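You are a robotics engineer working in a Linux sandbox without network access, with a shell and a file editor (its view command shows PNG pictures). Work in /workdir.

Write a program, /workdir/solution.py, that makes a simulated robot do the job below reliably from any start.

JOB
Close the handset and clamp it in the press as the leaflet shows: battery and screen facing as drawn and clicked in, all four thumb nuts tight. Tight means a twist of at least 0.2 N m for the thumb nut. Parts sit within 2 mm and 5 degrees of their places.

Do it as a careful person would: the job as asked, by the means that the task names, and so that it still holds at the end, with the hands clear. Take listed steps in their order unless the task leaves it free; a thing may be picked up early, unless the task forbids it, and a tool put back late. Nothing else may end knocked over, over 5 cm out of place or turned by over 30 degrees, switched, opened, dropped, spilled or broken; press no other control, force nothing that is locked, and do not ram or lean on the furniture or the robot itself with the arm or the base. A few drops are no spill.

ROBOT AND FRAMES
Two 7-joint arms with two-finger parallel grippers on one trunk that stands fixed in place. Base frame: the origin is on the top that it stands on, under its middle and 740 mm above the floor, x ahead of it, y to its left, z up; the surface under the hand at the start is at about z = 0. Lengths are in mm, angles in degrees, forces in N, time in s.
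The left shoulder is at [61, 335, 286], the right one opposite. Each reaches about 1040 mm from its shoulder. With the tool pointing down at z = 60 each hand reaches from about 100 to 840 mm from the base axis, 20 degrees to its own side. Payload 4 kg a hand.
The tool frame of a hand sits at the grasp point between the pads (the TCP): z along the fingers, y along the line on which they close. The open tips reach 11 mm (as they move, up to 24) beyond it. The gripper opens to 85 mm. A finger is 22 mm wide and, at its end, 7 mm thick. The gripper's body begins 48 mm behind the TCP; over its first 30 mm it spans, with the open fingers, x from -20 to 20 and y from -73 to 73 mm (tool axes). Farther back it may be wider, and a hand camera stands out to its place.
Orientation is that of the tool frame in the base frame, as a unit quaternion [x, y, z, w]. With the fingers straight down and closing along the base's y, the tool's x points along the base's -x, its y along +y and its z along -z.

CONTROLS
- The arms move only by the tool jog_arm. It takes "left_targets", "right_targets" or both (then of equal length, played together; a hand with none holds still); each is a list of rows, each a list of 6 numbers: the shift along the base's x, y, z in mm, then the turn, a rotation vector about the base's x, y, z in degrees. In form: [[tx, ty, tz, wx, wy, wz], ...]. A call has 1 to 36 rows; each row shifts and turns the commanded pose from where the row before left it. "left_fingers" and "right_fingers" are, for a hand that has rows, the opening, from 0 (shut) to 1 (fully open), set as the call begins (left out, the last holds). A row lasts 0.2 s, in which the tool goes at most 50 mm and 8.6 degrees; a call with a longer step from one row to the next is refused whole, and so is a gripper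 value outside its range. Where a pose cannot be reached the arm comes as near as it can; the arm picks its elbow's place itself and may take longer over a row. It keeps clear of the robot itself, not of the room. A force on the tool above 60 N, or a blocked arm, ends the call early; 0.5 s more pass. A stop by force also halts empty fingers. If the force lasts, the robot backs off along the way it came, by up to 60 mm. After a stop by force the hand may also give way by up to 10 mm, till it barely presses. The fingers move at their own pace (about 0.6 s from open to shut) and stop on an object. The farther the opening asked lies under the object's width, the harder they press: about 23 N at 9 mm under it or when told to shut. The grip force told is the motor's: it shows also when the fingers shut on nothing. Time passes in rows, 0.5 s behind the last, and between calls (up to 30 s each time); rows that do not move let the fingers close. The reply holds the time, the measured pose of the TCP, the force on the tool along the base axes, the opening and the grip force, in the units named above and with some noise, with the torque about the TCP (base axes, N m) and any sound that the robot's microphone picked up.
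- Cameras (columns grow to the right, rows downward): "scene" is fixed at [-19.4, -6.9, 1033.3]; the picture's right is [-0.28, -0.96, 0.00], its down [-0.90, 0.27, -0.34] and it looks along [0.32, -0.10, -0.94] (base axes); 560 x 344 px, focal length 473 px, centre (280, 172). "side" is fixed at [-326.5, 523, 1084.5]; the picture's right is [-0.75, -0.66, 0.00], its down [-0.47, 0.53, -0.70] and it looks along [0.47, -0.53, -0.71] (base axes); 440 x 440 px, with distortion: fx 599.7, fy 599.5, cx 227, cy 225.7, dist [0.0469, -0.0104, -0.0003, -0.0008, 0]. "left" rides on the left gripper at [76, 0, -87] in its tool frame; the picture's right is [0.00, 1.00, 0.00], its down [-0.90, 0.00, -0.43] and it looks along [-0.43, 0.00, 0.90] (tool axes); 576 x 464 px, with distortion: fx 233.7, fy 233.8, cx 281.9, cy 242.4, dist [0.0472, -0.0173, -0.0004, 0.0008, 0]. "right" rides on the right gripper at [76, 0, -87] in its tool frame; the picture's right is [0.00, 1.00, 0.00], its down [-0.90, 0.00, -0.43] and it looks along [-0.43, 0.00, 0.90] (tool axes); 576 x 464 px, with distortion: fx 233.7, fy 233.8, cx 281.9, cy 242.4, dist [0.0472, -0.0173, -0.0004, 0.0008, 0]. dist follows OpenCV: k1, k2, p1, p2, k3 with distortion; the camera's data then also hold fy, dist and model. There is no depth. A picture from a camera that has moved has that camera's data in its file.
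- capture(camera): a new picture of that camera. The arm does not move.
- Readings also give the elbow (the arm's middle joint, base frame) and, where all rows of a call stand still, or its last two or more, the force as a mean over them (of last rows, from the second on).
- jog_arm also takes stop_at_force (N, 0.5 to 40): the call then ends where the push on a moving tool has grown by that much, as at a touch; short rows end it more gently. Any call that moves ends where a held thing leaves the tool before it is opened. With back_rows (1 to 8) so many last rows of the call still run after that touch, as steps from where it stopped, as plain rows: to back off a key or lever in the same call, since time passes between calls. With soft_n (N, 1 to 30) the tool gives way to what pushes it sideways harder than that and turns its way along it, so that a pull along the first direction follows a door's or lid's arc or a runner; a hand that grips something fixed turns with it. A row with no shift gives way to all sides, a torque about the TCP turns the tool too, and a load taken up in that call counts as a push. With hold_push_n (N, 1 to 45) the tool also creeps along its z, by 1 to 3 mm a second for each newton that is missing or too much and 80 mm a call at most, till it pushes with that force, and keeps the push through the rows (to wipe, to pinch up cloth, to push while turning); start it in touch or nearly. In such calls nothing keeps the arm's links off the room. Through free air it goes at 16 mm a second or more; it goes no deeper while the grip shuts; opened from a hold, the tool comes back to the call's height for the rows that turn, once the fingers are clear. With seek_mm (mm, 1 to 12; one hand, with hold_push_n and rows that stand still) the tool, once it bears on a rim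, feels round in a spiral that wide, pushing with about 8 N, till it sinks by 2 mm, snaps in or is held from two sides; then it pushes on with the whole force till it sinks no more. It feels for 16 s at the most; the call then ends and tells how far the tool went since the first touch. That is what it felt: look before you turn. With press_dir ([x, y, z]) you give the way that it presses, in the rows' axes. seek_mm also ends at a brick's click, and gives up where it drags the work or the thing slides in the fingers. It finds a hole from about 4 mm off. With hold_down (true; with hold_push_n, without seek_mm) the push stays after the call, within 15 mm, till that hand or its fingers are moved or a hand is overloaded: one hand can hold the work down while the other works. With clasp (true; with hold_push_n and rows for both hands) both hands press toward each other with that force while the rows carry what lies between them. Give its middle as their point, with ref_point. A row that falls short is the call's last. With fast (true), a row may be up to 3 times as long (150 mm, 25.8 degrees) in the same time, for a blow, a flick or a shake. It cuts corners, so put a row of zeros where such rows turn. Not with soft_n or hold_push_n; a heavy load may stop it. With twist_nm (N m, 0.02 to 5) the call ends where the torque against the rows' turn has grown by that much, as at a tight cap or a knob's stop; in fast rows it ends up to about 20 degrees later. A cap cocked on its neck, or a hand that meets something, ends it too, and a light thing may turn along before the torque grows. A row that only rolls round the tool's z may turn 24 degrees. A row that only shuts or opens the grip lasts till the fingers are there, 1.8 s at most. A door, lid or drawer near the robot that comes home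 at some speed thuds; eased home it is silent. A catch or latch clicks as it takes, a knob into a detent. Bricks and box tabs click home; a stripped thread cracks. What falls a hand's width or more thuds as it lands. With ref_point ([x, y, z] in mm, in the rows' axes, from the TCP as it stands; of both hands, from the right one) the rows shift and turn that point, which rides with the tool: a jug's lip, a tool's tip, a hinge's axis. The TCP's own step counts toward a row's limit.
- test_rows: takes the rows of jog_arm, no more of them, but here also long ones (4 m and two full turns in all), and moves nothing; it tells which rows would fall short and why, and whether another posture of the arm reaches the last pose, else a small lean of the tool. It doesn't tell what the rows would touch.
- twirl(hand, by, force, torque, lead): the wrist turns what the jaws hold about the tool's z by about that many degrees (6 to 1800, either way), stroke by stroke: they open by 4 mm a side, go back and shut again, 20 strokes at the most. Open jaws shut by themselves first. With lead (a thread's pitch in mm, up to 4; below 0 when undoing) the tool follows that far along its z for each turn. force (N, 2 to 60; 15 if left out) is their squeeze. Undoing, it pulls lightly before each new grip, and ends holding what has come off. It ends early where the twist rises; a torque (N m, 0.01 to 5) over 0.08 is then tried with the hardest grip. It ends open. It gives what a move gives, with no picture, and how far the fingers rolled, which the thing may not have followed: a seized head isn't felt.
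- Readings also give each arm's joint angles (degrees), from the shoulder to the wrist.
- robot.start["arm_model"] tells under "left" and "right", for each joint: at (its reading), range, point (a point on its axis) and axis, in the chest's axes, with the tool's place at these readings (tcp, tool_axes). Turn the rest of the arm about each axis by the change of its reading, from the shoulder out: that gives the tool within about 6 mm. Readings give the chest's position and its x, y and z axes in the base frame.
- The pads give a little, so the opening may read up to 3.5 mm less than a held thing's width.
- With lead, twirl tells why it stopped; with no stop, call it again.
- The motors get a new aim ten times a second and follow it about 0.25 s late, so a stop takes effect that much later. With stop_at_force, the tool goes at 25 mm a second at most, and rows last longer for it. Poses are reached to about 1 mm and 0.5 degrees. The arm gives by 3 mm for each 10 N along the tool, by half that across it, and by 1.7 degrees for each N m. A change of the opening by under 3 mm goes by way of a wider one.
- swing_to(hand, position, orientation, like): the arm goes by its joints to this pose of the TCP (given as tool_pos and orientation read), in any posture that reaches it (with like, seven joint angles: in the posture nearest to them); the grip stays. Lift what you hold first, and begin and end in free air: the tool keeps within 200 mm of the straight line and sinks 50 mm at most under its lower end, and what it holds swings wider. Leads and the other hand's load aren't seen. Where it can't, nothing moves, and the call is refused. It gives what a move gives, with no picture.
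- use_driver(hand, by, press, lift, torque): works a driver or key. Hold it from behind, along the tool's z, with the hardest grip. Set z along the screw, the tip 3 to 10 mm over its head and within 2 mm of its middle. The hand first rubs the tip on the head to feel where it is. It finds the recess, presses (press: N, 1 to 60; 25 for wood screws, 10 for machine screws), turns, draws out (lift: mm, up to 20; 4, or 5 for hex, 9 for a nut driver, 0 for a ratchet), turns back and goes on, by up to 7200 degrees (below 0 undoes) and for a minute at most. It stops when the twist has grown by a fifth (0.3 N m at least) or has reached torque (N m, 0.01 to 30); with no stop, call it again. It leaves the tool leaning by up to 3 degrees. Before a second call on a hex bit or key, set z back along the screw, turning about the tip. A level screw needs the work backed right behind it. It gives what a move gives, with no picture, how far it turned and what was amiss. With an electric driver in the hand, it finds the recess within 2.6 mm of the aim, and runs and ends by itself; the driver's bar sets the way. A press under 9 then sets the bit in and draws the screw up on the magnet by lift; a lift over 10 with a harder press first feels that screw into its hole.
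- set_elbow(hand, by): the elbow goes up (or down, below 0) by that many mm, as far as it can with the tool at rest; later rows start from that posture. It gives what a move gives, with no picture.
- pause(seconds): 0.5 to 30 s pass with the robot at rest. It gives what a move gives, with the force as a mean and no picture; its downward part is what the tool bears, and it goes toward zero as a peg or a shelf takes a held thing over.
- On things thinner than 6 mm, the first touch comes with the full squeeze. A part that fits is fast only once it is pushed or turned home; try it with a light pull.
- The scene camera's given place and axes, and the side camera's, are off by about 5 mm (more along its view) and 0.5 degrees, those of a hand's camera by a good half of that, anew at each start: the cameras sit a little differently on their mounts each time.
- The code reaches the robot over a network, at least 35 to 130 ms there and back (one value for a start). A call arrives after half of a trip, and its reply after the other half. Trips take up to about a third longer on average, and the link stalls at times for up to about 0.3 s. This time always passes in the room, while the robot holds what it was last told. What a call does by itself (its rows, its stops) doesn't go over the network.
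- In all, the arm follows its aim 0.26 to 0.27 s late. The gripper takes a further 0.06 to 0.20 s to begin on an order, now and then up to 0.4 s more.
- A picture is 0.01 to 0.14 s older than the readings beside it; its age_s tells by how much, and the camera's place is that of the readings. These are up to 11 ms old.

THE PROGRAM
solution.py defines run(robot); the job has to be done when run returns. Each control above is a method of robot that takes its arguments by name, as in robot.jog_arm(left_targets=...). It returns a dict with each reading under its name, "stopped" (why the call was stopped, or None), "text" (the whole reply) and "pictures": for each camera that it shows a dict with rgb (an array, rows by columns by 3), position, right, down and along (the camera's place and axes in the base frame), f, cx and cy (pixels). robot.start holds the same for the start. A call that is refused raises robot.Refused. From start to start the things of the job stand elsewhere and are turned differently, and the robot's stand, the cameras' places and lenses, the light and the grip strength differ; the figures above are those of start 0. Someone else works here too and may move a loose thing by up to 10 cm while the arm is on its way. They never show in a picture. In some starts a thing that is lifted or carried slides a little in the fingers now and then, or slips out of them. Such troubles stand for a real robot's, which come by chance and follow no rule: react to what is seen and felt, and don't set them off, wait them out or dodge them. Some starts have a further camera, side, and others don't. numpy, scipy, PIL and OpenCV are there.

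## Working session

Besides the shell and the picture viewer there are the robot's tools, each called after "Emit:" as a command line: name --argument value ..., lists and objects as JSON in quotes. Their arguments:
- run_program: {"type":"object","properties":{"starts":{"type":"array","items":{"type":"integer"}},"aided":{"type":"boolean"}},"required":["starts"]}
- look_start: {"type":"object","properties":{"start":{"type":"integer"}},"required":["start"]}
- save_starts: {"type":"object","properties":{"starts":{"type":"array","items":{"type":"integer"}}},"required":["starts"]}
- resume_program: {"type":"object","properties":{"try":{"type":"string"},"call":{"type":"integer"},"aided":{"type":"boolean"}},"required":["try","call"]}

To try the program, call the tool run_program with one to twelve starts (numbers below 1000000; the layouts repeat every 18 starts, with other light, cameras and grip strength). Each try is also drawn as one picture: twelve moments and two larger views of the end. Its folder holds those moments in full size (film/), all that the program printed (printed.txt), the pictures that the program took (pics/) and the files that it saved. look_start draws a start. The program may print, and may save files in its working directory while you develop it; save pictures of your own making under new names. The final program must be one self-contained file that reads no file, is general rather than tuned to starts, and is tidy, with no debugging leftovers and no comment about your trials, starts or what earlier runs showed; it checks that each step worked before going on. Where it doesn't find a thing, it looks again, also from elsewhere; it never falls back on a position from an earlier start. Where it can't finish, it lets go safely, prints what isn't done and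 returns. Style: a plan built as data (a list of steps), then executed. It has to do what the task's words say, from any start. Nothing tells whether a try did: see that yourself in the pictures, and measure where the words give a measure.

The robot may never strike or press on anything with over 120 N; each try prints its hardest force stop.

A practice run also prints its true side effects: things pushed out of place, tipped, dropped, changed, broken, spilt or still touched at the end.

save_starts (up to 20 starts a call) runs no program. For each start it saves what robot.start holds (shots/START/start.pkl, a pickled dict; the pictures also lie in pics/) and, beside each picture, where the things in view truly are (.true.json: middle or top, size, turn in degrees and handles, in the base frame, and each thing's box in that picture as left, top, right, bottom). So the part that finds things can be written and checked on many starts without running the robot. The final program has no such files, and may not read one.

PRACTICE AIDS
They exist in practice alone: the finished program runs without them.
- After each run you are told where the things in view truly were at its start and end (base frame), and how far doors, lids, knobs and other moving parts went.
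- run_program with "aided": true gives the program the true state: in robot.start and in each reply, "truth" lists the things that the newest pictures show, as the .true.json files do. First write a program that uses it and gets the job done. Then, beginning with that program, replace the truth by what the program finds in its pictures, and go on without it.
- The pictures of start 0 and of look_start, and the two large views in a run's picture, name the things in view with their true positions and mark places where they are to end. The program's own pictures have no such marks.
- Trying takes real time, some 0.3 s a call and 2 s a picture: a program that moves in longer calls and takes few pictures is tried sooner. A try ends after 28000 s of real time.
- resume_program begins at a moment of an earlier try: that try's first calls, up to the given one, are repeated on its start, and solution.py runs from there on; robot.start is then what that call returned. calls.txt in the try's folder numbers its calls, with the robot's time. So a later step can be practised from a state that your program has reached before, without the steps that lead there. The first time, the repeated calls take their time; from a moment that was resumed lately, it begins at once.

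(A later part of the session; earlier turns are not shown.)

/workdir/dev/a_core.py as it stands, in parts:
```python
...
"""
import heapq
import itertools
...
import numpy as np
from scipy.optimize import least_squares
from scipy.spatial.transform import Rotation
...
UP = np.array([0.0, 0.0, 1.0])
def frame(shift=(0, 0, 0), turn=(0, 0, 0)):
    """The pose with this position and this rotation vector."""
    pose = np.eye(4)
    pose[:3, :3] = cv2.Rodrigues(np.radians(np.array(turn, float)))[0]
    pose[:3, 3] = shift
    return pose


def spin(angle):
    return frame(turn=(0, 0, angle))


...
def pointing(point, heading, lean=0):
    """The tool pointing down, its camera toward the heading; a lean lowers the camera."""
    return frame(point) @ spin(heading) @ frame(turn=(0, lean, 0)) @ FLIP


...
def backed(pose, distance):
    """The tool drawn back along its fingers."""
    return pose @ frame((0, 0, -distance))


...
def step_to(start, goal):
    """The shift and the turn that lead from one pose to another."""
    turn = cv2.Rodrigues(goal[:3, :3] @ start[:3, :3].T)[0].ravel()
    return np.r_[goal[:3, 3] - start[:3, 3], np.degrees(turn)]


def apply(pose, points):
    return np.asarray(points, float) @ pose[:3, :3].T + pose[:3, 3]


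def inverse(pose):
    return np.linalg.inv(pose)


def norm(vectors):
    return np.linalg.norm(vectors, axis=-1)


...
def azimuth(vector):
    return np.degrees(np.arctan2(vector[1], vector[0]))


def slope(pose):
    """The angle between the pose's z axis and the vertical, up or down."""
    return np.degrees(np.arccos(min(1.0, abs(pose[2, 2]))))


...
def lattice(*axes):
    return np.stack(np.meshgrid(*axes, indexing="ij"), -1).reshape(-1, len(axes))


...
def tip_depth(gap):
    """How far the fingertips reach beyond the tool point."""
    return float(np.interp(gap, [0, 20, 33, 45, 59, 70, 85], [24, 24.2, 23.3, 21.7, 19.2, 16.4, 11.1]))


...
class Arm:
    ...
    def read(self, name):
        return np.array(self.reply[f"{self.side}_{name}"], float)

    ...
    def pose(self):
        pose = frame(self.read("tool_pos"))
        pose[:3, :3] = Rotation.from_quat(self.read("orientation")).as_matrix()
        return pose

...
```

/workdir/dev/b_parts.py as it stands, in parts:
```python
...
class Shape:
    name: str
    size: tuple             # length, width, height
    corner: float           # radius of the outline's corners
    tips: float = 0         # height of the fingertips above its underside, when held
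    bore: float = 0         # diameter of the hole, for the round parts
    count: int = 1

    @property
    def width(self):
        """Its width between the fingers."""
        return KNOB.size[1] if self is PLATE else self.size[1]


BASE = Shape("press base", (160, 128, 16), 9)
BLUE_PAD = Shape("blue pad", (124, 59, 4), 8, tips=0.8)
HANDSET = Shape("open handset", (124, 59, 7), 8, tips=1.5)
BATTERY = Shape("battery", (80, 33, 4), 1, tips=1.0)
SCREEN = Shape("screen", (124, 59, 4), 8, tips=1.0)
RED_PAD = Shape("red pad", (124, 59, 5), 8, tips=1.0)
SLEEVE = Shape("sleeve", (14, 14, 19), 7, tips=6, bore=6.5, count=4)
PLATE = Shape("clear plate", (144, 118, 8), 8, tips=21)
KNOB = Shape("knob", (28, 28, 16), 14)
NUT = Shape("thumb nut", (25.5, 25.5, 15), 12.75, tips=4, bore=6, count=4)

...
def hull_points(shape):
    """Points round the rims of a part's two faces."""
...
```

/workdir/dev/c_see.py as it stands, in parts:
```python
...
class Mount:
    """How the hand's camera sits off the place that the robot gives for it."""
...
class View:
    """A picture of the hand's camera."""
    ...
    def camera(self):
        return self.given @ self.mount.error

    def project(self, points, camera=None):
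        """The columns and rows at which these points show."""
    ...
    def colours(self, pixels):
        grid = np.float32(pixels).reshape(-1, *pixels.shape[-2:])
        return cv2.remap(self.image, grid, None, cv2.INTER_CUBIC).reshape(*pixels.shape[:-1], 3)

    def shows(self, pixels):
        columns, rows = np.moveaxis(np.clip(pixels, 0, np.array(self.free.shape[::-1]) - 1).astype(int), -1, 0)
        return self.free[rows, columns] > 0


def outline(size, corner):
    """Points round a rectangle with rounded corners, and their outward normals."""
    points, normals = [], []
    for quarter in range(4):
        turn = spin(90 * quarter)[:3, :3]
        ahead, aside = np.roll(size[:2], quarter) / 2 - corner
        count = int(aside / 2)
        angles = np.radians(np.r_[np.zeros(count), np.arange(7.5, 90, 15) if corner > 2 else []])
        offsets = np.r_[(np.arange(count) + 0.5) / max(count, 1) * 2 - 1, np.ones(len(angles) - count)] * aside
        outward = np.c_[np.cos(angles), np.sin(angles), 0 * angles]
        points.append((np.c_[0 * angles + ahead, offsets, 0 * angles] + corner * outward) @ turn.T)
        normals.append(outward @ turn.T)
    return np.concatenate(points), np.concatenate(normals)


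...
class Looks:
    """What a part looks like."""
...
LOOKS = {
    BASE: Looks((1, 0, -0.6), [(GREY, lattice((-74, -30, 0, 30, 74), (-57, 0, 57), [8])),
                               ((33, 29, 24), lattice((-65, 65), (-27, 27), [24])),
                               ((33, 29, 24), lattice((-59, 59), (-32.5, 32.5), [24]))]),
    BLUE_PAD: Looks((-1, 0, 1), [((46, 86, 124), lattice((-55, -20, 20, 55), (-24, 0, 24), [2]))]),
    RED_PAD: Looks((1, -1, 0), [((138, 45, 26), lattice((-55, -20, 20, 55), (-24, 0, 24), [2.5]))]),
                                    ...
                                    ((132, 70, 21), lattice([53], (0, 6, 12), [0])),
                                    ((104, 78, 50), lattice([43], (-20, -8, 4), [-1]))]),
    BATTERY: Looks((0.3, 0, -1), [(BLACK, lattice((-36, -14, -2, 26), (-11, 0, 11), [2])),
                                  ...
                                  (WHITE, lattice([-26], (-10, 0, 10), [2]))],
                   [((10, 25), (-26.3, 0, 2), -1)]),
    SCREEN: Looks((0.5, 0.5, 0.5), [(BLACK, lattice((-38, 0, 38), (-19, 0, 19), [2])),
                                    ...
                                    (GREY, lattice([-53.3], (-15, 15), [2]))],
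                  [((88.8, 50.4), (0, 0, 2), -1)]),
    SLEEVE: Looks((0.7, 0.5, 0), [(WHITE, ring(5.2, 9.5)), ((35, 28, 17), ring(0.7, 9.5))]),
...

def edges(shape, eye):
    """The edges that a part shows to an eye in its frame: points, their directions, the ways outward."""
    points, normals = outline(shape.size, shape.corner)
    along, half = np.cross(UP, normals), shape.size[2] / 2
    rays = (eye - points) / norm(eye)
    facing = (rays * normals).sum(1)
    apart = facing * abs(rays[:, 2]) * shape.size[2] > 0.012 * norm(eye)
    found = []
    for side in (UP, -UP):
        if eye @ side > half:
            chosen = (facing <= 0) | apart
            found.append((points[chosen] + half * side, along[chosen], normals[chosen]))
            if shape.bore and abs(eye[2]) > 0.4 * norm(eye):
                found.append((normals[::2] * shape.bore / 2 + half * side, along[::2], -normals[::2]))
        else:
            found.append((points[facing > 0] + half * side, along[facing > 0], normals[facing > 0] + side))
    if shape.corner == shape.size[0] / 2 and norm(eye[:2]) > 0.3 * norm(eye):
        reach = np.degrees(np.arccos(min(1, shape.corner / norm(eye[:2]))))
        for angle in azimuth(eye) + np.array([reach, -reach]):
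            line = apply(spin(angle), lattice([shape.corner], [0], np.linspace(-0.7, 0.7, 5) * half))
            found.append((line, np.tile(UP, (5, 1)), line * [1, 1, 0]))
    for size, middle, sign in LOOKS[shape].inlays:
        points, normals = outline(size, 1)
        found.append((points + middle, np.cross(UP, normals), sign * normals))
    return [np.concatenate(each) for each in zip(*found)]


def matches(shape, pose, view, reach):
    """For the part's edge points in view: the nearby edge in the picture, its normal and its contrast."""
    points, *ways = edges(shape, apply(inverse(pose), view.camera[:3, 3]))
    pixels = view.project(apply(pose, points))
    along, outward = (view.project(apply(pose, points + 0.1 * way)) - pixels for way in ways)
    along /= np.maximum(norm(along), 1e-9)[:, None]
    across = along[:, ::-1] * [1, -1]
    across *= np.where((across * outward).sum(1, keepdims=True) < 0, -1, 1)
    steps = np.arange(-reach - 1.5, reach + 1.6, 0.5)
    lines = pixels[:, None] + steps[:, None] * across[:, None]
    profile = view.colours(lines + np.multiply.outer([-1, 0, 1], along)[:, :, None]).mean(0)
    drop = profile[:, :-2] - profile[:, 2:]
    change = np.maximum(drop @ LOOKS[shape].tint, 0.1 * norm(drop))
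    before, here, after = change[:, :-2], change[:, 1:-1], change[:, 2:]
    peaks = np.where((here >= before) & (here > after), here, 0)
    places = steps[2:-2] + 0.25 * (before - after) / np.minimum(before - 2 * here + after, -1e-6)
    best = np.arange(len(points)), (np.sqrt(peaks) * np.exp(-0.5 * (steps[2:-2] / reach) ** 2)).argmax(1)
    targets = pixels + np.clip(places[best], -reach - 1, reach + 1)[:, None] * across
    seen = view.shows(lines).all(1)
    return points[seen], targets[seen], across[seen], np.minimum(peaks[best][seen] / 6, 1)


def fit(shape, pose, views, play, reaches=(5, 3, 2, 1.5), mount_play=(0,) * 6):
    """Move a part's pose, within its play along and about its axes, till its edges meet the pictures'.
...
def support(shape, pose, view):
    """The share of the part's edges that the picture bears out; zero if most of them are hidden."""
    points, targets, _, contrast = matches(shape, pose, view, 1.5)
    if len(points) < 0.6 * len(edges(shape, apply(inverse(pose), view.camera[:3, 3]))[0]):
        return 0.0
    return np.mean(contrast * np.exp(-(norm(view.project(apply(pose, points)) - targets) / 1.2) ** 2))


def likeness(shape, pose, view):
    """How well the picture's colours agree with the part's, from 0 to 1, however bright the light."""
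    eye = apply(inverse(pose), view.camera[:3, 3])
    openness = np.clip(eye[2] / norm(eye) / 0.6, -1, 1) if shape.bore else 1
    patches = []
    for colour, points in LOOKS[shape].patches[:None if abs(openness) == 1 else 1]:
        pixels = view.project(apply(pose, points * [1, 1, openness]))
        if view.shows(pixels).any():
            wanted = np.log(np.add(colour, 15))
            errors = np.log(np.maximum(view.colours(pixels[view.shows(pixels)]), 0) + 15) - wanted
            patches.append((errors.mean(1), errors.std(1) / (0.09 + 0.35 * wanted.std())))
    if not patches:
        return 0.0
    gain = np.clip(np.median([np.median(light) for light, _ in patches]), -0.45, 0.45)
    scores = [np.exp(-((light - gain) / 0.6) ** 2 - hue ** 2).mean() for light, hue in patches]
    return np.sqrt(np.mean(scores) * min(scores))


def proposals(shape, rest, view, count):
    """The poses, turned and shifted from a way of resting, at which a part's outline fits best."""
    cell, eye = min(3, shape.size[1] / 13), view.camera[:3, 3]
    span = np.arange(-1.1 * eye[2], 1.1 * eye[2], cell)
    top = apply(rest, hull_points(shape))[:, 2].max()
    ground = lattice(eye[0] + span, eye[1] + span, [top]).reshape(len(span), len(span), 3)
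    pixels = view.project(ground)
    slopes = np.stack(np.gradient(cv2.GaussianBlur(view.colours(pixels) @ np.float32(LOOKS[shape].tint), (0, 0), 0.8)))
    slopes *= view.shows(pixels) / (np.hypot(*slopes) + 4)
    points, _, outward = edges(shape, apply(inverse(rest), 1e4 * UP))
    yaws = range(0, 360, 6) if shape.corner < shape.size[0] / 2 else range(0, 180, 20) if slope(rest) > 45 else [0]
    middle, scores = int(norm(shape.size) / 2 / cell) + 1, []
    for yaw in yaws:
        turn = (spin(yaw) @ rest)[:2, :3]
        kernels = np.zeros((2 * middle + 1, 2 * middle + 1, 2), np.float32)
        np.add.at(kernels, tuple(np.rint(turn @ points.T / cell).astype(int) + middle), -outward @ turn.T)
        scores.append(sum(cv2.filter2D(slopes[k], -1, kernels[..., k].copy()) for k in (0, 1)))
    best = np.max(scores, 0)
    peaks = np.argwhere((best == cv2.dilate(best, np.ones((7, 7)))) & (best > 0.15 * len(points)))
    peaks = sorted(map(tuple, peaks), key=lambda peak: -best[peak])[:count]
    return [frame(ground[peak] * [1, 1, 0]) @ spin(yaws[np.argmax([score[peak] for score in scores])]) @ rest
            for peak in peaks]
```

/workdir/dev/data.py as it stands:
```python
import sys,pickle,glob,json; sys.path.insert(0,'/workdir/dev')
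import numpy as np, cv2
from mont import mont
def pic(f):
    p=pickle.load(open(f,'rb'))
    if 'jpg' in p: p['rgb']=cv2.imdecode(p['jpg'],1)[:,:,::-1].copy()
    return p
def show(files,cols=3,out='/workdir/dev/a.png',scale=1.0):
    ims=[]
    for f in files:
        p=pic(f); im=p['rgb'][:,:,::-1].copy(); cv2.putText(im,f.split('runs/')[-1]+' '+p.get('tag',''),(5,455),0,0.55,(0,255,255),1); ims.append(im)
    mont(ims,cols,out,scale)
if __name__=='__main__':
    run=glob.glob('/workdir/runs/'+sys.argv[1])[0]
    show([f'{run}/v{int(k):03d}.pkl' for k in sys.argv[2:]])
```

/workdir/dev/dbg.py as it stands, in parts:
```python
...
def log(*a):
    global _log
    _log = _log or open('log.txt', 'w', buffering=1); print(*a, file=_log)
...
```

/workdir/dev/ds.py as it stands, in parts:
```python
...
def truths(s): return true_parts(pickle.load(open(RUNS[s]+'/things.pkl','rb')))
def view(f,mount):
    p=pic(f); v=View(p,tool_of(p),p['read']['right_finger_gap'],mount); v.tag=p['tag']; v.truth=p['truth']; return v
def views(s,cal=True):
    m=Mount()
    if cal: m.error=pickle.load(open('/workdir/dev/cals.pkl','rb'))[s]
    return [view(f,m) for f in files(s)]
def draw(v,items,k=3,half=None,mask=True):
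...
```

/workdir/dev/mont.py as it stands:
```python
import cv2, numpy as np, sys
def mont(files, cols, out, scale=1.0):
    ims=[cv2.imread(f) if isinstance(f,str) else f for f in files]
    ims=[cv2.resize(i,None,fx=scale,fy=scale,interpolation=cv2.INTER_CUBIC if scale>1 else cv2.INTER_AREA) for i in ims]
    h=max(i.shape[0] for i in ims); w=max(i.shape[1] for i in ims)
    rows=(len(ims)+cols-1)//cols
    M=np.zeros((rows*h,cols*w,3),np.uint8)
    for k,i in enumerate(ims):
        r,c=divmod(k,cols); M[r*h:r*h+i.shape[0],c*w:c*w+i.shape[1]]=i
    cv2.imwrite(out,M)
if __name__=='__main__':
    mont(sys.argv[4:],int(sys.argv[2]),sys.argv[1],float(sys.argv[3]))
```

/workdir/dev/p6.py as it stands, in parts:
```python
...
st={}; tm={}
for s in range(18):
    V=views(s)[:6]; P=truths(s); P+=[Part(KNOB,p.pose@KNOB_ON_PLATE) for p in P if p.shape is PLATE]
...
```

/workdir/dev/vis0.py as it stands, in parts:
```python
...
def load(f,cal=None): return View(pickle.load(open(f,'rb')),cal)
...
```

View /workdir/dev/a.png

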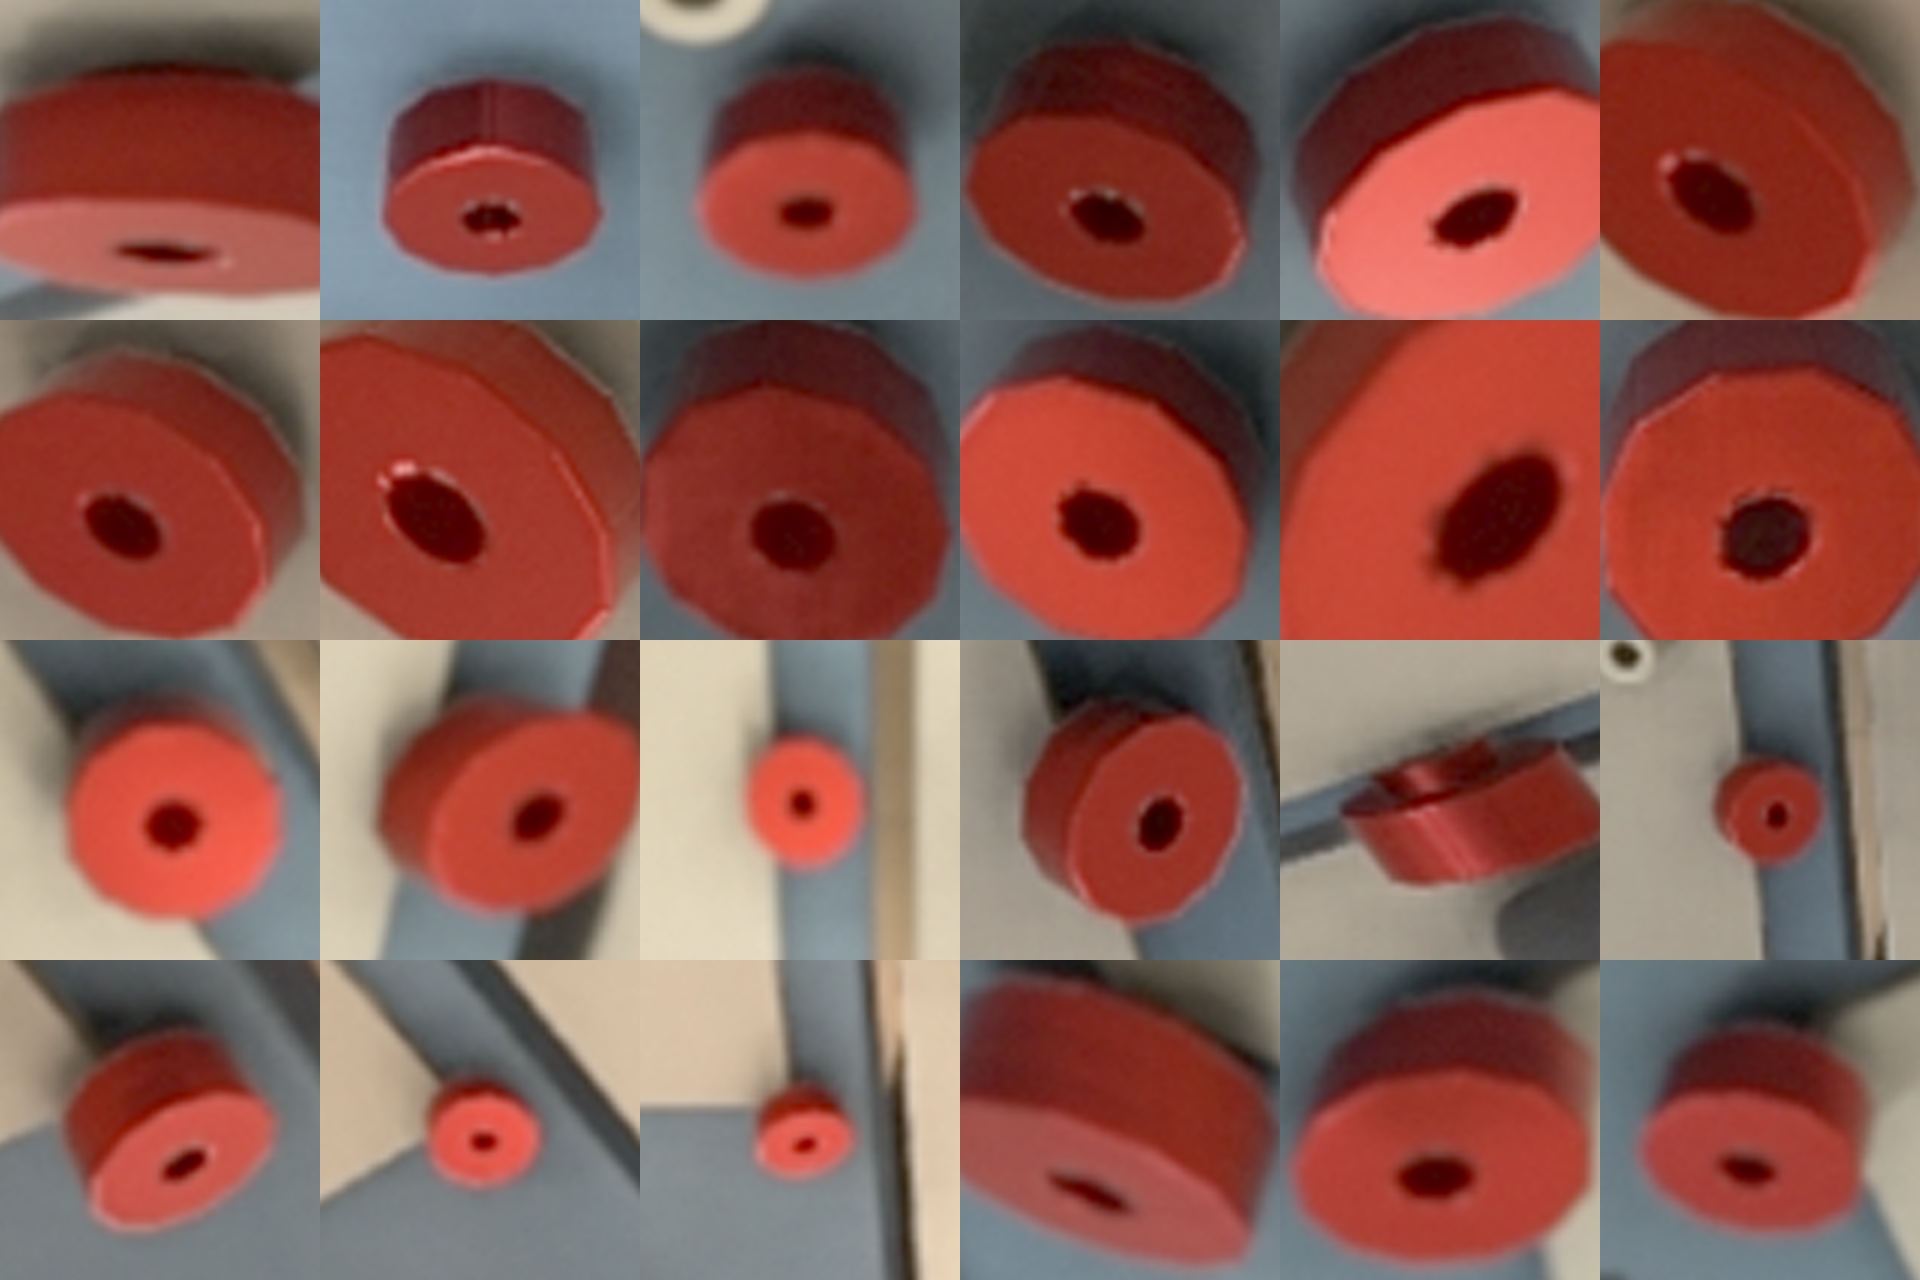

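```bash
cd /workdir/dev; python - <<'E'
s=open('b_parts.py').read()
s=s.replace('''    count: int = 1
''','''    hub: float = 0          # height of the narrow foot that it stands on
    count: int = 1
''').replace('tips=4, bore=6, count=4','tips=4, bore=6, hub=5, count=4')
open('b_parts.py','w').write(s)
s=open('c_see.py').read()
a=s.index('def edges('); b=s.index('def matches(')
s=s[:a]+'''def edges(shape, eye):
    """The edges that a part shows to an eye in its frame: points, their directions, the ways outward."""
    points, normals = outline(shape.size, shape.corner)
    along, top, bottom = np.cross(UP, normals), shape.size[2] / 2, shape.hub - shape.size[2] / 2
    rays = (eye - points) / norm(eye)
    facing = (rays * normals).sum(1)
    apart = facing * abs(rays[:, 2]) * (top - bottom) > 0.012 * norm(eye)
    found = []
    for side, height in ((1, top), (-1, bottom)):
        if side * (eye[2] - height) > 0:
            chosen = (facing <= 0) | apart
            found.append((points[chosen] + height * UP, along[chosen], normals[chosen]))
            if shape.bore and abs(eye[2]) > 0.4 * norm(eye):
                found.append((normals * shape.bore / 2 + side * top * UP, along, -normals))
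        else:
            found.append((points[facing > 0] + height * UP, along[facing > 0], normals[facing > 0] + side * UP))
    if shape.corner == shape.size[0] / 2 and norm(eye[:2]) > 0.3 * norm(eye):
        reach = np.degrees(np.arccos(min(1, shape.corner / norm(eye[:2]))))
        for angle in azimuth(eye) + np.array([reach, -reach]):
            line = apply(spin(angle), lattice([shape.corner], [0], np.arange(bottom + 2, top - 1, 2.5)))
            found.append((line, 0 * line + UP, line * [1, 1, 0]))
    for size, middle, sign in LOOKS[shape].inlays:
        points, normals = outline(size, 1)
        found.append((points + middle, np.cross(UP, normals), sign * normals))
    return [np.concatenate(each) for each in zip(*found)]


'''+s[b:]
s=s.replace('def outline(size, corner):','@functools.cache\ndef outline(size, corner):')
s=s.replace('''                                    ((104, 78, 50), lattice([43], (-20, -8, 4), [-1]))]),''','''                                    ((104, 78, 50), lattice([43], (-20, -8, 4), [-1]))],
                   [((20.7, 14), (-26.2, 18.7, 1), 1), ((26.8, 14), (1, 18.7, 1), 1), ((25, 14), (29.4, 18.7, 1), 1),
                    ((81, 34.5), (-3, -8.5, -1), -1)]),''')
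s=s.replace('''            wanted = np.log(np.add(colour, 15))
            errors = np.log(np.maximum(view.colours(pixels[view.shows(pixels)]), 0) + 15) - wanted
            patches.append((errors.mean(1), errors.std(1) / (0.09 + 0.35 * wanted.std())))''','''            wanted = np.log(np.add(colour, 40))
            errors = np.log(np.maximum(view.colours(pixels[view.shows(pixels)]), 0) + 40) - wanted
            patches.append((errors.mean(1), errors.std(1) / (0.08 + 0.45 * wanted.std())))''')
s=s.replace('-0.45, 0.45)','-0.35, 0.35)').replace('((light - gain) / 0.6)','((light - gain) / 0.5)')
a=s.index('def proposals(')
s=s[:a]+'''def proposals(shape, rest, view, count):
    """The poses, turned and shifted from a way of resting, at which a part's outline fits best."""
    cell, eye = min(3, shape.size[1] / 13), view.camera[:3, 3]
    cells = fft.next_fast_len(int(2.2 * eye[2] / cell))
    span, top = (np.arange(cells) - cells / 2) * cell, apply(rest, hull_points(shape))[:, 2].max()
    ground = lattice(eye[0] + span, eye[1] + span, [top]).reshape(cells, cells, 3)
    pixels = view.project(ground)
    along_x, along_y = np.gradient(cv2.GaussianBlur(view.colours(pixels) @ np.float32(LOOKS[shape].tint), (0, 0), 0.8))
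    spectrum = fft.fft2((along_x + 1j * along_y) * view.shows(pixels) / (np.hypot(along_x, along_y) + 4))
    points, _, outward = edges(shape, apply(inverse(rest), 1e4 * UP))
    yaws = range(0, 360, 6) if shape.corner < shape.size[0] / 2 else range(0, 180, 20) if slope(rest) > 45 else [0]
    scores = []
    for yaw in yaws:
        turn, pattern = (spin(yaw) @ rest)[:2, :3], np.zeros_like(spectrum)
        np.add.at(pattern, tuple(np.rint(turn @ points.T / cell).astype(int)), -outward @ turn.T @ [1, 1j])
        scores.append(fft.ifft2(spectrum * fft.fft2(pattern).conj()).real / len(points))
    best = np.max(scores, 0)
    peaks = np.argwhere((best == cv2.dilate(best, np.ones((7, 7)))) & (best > 0.12))
    peaks = sorted(map(tuple, peaks), key=lambda peak: -best[peak])[:count]
    return [frame(ground[peak] * [1, 1, 0]) @ spin(yaws[np.argmax([score[peak] for score in scores])]) @ rest
            for peak in peaks]
'''
open('c_see.py','w').write(s)
s=open('a_core.py').read()
s=s.replace('import heapq','import functools\nimport heapq').replace('from scipy.optimize import least_squares','from scipy import fft')
open('a_core.py','w').write(s)
E
cat > p9.py <<'E'
from ds import *
from scipy.optimize import least_squares
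# fit inlay geometry of flats jointly over close views
import copy
data={}
for s in range(0,18,2):
    V=views(s); P=truths(s)
    for sh in (HANDSET,BATTERY,SCREEN):
        p=[p for p in P if p.shape is sh][0]
        U=[v for v in V[6:14] if norm(v.camera[:3,3]-p.position)<230 and support(sh,p.pose,v)>0]
        data.setdefault(sh,[]).append((p.pose,U))
for sh,D in data.items():
    inl=list(LOOKS[sh].inlays); LOOKS[sh].inlays=[]
    poses=[fit(sh,q,U,(3,3,0,0,0,2)) for q,U in D]
    print(sh.name,'outline only vs truth',np.mean([step_to(q,r)[:2] for (q,U),r in zip(D,poses)],0),[len(U) for q,U in D])
    for size,mid,sg in inl+([((8.4,22),(54,6,1),1),((11,11),(51,-16,1),1)] if sh is HANDSET else [((7.7,33),(36.2,0,2),1)] if sh is BATTERY else []):
        x=np.r_[size,mid]
        for reach in (3,2,1.5):
            ps=Shape('m',(x[0],x[1],0.01),1); LOOKS[ps]=Looks(np.array(LOOKS[sh].tint)*sg,[]); obs=[]
            for (q,U),r in zip(D,poses):
                for v in U:
                    pts,t,n,c=matches(ps,r@frame(x[2:]),v,reach); obs.append((r,v,pts/[x[0],x[1],1],t,n,c))
            f=lambda x:np.concatenate([((v.project(apply(r,pts*[x[0],x[1],0]+x[2:]))-t)*n).sum(1)*c for r,v,pts,t,n,c in obs if len(pts)])
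            res=least_squares(f,x,loss='cauchy',f_scale=.4); x=res.x
        print('  ',size,mid,'->',x,np.median(abs(res.fun)))
E
python p9.py; sed -i 's/for s in range(18):/for s in range(0,18):/' p6.py; time python p6.py
```

```text
open handset outline only vs truth [-0.41 -0.33] [3, 3, 4, 3, 4, 3, 3, 3, 4]
   (20.7, 14) (-26.2, 18.7, 1) -> [ 20.1   13.07 -24.59  18.57   2.6 ] 0.34399032112663586
   (26.8, 14) (1, 18.7, 1) -> [26.14 13.09  2.5  18.66  2.65] 0.3404469310796884
   (25, 14) (29.4, 18.7, 1) -> [24.09 13.   30.57 18.75  2.64] 0.31784171486855206
   (81, 34.5) (-3, -8.5, -1) -> [80.66 34.1  -2.16 -7.3  -0.3 ] 0.404802281134349
   (8.4, 22) (54, 6, 1) -> [ 7.49 21.68 54.34  6.34  2.07] 0.3675605436656019
   (11, 11) (51, -16, 1) -> [ 10.55  10.9   51.49 -15.74   2.5 ] 0.224859408561215
battery outline only vs truth [ 0.17 -0.02] [2, 2, 2, 2, 2, 2, 3, 2, 2]
   (10, 25) (-26.3, 0, 2) -> [  9.37  24.31 -26.09  -0.03   2.43] 0.24883506544971895
   (7.7, 33) (36.2, 0, 2) -> [ 7.54 31.72 35.67 -0.64  3.74] 0.30035478354284695
screen outline only vs truth [-0.41  0.11] [2, 2, 2, 2, 2, 2, 2, 2, 2]
   (88.8, 50.4) (0, 0, 2) -> [88.65 50.69  0.45 -0.14  2.76] 0.16299851986251984
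press base 0.26s per start
   worst true [(5, [4.0, 0.86, 0.96, 0.9, 1.0]), (12, [3.0, 0.89, 0.97, 0.92, 0.0]), (17, [4.0, 0.9, 0.98, 0.91, 0.0]), (3, [4.0, 0.9, 0.98, 0.92, 0.0])]
   best false [(5, [0.4, 0.76, 0.53, 280.07, -38.41]), (9, [0.38, 0.74, 0.51, 278.65, -38.79]), (7, [0.33, 0.75, 0.44, 272.74, -151.06]), (0, [0.32, 0.56, 0.57, 328.79, -88.57])]
blue pad 0.26s per start
   worst true [(16, [5.0, 0.91, 0.95, 0.95, 0.0]), (4, [4.0, 0.92, 0.96, 0.96, 0.0]), (1, [4.0, 0.93, 0.96, 0.97, 0.0]), (9, [4.0, 0.94, 0.96, 0.97, 0.0])]
   best false [(12, [0.51, 0.68, 0.75, 253.49, 81.47]), (6, [0.51, 0.67, 0.76, 251.0, 14.54]), (13, [0.5, 0.67, 0.75, 250.77, 64.46]), (0, [0.5, 0.66, 0.76, 299.92, 20.93])]
open handset 0.27s per start
   worst true [(1, [1.0, 0.41, 0.69, 0.6, 0.0]), (15, [1.0, 0.48, 0.67, 0.71, 0.0]), (11, [1.0, 0.54, 0.68, 0.79, 0.0]), (14, [1.0, 0.61, 0.68, 0.9, 0.0])]
   best false [(9, [0.31, 0.36, 0.85, 164.7, 157.59]), (4, [0.21, 0.51, 0.42, 369.73, 31.81]), (15, [0.2, 0.42, 0.48, 330.95, -89.75]), (16, [0.2, 0.57, 0.35, 238.76, -172.59])]
battery 0.37s per start
   worst true [(17, [2.0, 0.64, 0.78, 0.82, 0.0]), (0, [2.0, 0.67, 0.79, 0.85, 0.0]), (7, [2.0, 0.68, 0.78, 0.88, 0.0]), (14, [1.0, 0.69, 0.85, 0.81, 0.0])]
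   best false [(15, [0.15, 0.68, 0.22, 276.94, 87.53]), (1, [0.15, 0.51, 0.28, 349.8, -28.64]), (10, [0.14, 0.33, 0.44, 253.8, 108.41]), (12, [0.14, 0.64, 0.23, 334.3, 241.65])]
screen 0.26s per start
   worst true [(4, [4.0, 0.76, 0.96, 0.79, 0.0]), (17, [4.0, 0.8, 0.94, 0.85, 0.0]), (11, [4.0, 0.8, 0.98, 0.82, 0.0]), (9, [4.0, 0.81, 0.97, 0.84, 0.0])]
   best false [(11, [0.36, 0.66, 0.55, 261.96, 114.29]), (7, [0.33, 0.59, 0.56, 288.54, -183.65]), (9, [0.32, 0.6, 0.54, 224.37, 158.23]), (15, [0.32, 0.6, 0.53, 324.61, -78.64])]
red pad 0.26s per start
   worst true [(15, [3.0, 0.89, 0.91, 0.97, 0.0]), (16, [5.0, 0.96, 0.98, 0.97, 0.0]), (11, [3.0, 0.97, 0.99, 0.98, 0.0]), (3, [3.0, 0.97, 0.98, 0.98, 0.0])]
   best false [(3, [0.53, 0.68, 0.78, 415.18, 105.12]), (16, [0.51, 0.69, 0.73, 323.92, 346.2]), (13, [0.48, 0.65, 0.74, 336.29, 154.75]), (14, [0.48, 0.64, 0.74, 380.73, 112.6])]
knob 0.08s per start
   worst true [(17, [1.0, 0.65, 0.72, 0.9, 0.0]), (1, [3.0, 0.68, 0.7, 0.98, 0.0]), (0, [2.0, 0.71, 0.74, 0.97, 0.0]), (15, [2.0, 0.74, 0.8, 0.92, 0.0])]
   best false [(16, [0.42, 0.54, 0.78, 232.72, -155.02]), (13, [0.42, 0.52, 0.8, 358.5, -332.98]), (1, [0.41, 0.47, 0.86, 356.36, -354.52]), (0, [0.4, 0.46, 0.87, 397.61, -288.06])]
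sleeve 0.33s per start
   worst true [(0, [0, 0, 0, 0, 0]), (12, [0, 0, 0, 0, 0]), (1, [1.0, 0.26, 0.74, 0.35, 1.0]), (11, [4.0, 0.4, 0.79, 0.51, 0.0])]
   best false [(14, [0.69, 0.76, 0.91, -60.31, -278.91]), (9, [0.68, 0.79, 0.86, 271.25, -233.44]), (12, [0.67, 0.72, 0.93, -62.13, -282.87]), (16, [0.67, 0.71, 0.94, -67.93, -377.13])]
thumb nut 0.10s per start
   worst true [(11, [6.0, 0.38, 0.63, 0.6, 0.0]), (5, [1.0, 0.43, 0.79, 0.55, 2.0]), (17, [5.0, 0.44, 0.67, 0.66, 2.0]), (0, [5.0, 0.44, 0.81, 0.55, 1.0])]
   best false [(15, [0.31, 0.44, 0.71, 341.73, 189.59]), (1, [0.31, 0.4, 0.77, 338.5, 233.28]), (7, [0.3, 0.39, 0.75, 387.58, -17.09]), (16, [0.29, 0.55, 0.53, 276.69, 332.66])]
real	1m7.227s
user	1m6.704s
sys	0m0.668s
```

```bash
cd /workdir/dev; python - <<'E'
s=open('c_see.py').read()
s=s.replace('''[((20.7, 14), (-26.2, 18.7, 1), 1), ((26.8, 14), (1, 18.7, 1), 1), ((25, 14), (29.4, 18.7, 1), 1),
                    ((81, 34.5), (-3, -8.5, -1), -1)]),''','''[((20, 13), (-25, 18.5, 2.6), 1), ((26, 13), (2.1, 18.5, 2.6), 1), ((24, 13), (30.2, 18.5, 2.6), 1),
                    ((7.5, 21.7), (54, 6.2, 2.1), 1), ((80.6, 34), (-2.6, -7.5, -0.3), -1)]),''')
s=s.replace('[((10, 25), (-26.3, 0, 2), -1)]','[((9.4, 24.3), (-26.1, 0, 2.3), -1)]').replace('[((88.8, 50.4), (0, 0, 2), -1)]','[((88.7, 50.7), (0, 0, 2.5), -1)]')
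open('c_see.py','w').write(s)
E
ls ../runs/007_start2 ../runs/008_start2 | tr '\n' ' '; grep -n -i -A30 "at its end\|end" ../runs/007_start2/printed.txt | head -5
```

```text
../runs/007_start2: bat_held.pkl bat_held.png bat_over.pkl bat_over.png bat_placed.pkl bat_placed.png bat_pushed.pkl bat_pushed.png blue_held.pkl blue_held.png blue_over.pkl blue_over.png blue_placed.pkl blue_placed.png calls.txt film.png hand_held.pkl hand_held.png hand_over.pkl hand_over.png hand_placed.pkl hand_placed.png printed.txt scr_held.pkl scr_held.png scr_over.pkl scr_over.png scr_placed.pkl scr_placed.png scr_pushed.pkl scr_pushed.png solution.py  ../runs/008_start2: calls.txt film.png nut_before.pkl nut_before.png nut_held.pkl nut_held.png nut_over.pkl nut_over.png plate_held.pkl plate_held.png plate_over.pkl plate_over.png plate_placed.pkl plate_placed.png printed.txt red_placed.pkl red_placed.png s0_before.pkl s0_before.png s0_held.pkl s0_held.png s0_over.pkl s0_over.png s1_before.pkl s1_before.png s1_held.pkl s1_held.png s1_over.pkl s1_over.png s2_before.pkl s2_before.png s2_held.pkl s2_held.png s2_over.pkl s2_over.png s3_before.pkl s3_before.png s3_held.pkl s3_held.png s3_over.pkl s3_over.png sleeves.pkl sleeves.png solution.py 
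```

```bash
cd /workdir/dev; cat > p10.py <<'E'
from ds import *
m=Mount(); m.error=pickle.load(open('cals.pkl','rb'))[2]
M0=frame((76.4,0,-86.8)); M0[:3,:3]=np.transpose([[0,1,0],[-.9026,0,-.4305],[-.4305,0,.9026]])
def old(n,gap):
    p=pickle.load(open('/workdir/runs/'+n+'.pkl','rb')); C=frame(p['position']); C[:3,:3]=np.transpose([p['right'],p['down'],p['along']])
    return View(p,C@inverse(M0),gap,m)
B=fit(BASE,frame((345,-105,8)),views(2)[5:9],(10,10,0,0,0,5)); ims=[]
def go(n,gap,sh,pose,play,ref=None,reaches=(5,3,2,1.5)):
    v=old(n,gap); pose=pose(v) if callable(pose) else pose
    q=fit(sh,pose,[v],play,reaches); ref=pose if ref is None else ref
    print(n,sh.name,step_to(np.eye(4),inverse(ref)@q),'%.2f %.2f'%(support(sh,q,v),likeness(sh,q,v))); ims.append(draw(v,[(sh,q)],2,240) if not sh.bore else draw(v,[(sh,q)],4,240)); return q
F=(3,3,0,0,0,3); A=(3,1,3,3,5,3)
held=lambda sh: lambda v: v.tool@inverse(backed(pointing((0,0,-sh.size[2]/2+sh.tips),0),tip_depth(sh.width)))
go('007_start2/blue_placed',66,BLUE_PAD,B@frame((0,0,10)),F)
H=go('007_start2/hand_placed',66,HANDSET,B@frame((0,0,15.5)),F)
H=go('007_start2/bat_pushed',0,HANDSET,B@frame((0,0,15.5)),F)
go('007_start2/bat_pushed',0,BATTERY,H@frame((-4,-8.5,0)),F,H)
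go('007_start2/scr_pushed',0,SCREEN,B@frame((0,0,19.6)),F)
go('008_start2/red_placed',66,RED_PAD,B@frame((0,0,24)),F)
for n,sh in (('blue',BLUE_PAD),('hand',HANDSET),('bat',BATTERY),('scr',SCREEN)): go('007_start2/%s_over'%n,sh.width,sh,held(sh),A,reaches=(8,5,3,2,1.5))
go('008_start2/s0_over',14,SLEEVE,held(SLEEVE),(2,1,2,3,5,0))
go('008_start2/s2_over',14,SLEEVE,held(SLEEVE),(2,1,2,3,5,0))
go('008_start2/nut_over',25,NUT,held(NUT),(2,1,2,3,5,0))
go('008_start2/plate_over',28,PLATE,held(PLATE),A,reaches=(8,5,3,2,1.5))
go('008_start2/plate_placed',45,PLATE,B@frame((0,0,31)),F)
go('008_start2/sleeves',45,SLEEVE,B@frame((52,48,17.5)),(2,2,2,0,0,0))
mont(ims,4,'a.png')
E
python p10.py
```

```text
007_start2/blue_placed blue pad [-0.82  0.06  0.    0.    0.    0.  ] 0.85 0.88
007_start2/hand_placed open handset [-0.66  0.06  0.    0.    0.    0.04] 0.86 0.94
007_start2/bat_pushed open handset [-0.82 -0.34  0.    0.    0.   -0.05] 0.81 0.94
007_start2/bat_pushed battery [-3.76 -7.    0.    0.    0.    0.01] 0.52 0.82
007_start2/scr_pushed screen [-0.26  0.06  0.    0.    0.    0.02] 0.91 0.74
008_start2/red_placed red pad [-0.86 -0.68  0.    0.    0.    0.11] 0.67 0.98
007_start2/blue_over blue pad [ 0.98  0.12  1.24 -1.8   0.66  0.39] 0.87 0.93
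007_start2/hand_over open handset [-1.14  0.13  0.33 -0.06  0.22  0.3 ] 0.45 0.23
007_start2/bat_over battery [-0.7   0.02 -1.61 -0.5  -1.2   0.55] 0.65 0.14
007_start2/scr_over screen [-0.29  0.18  1.69  0.21  0.39  0.23] 0.96 0.42
008_start2/s0_over sleeve [-1.34  0.15  1.69 -0.19 -0.64 -0.  ] 0.00 0.51
008_start2/s2_over sleeve [ 0.84  0.26 -0.   -0.69 -0.03 -0.  ] 0.00 0.46
008_start2/nut_over thumb nut [ 1.13  0.07 -0.55  0.09  0.59  0.  ] 0.78 0.93
008_start2/plate_over clear plate [-0.16 -0.37  1.57 -0.88 -2.13  1.93] 0.25 0.96
008_start2/plate_placed clear plate [-0.95 -0.73  0.    0.    0.    0.18] 0.39 0.98
008_start2/sleeves sleeve [ 2.79 -2.26  0.97  0.    0.    0.  ] 0.45 0.39
```

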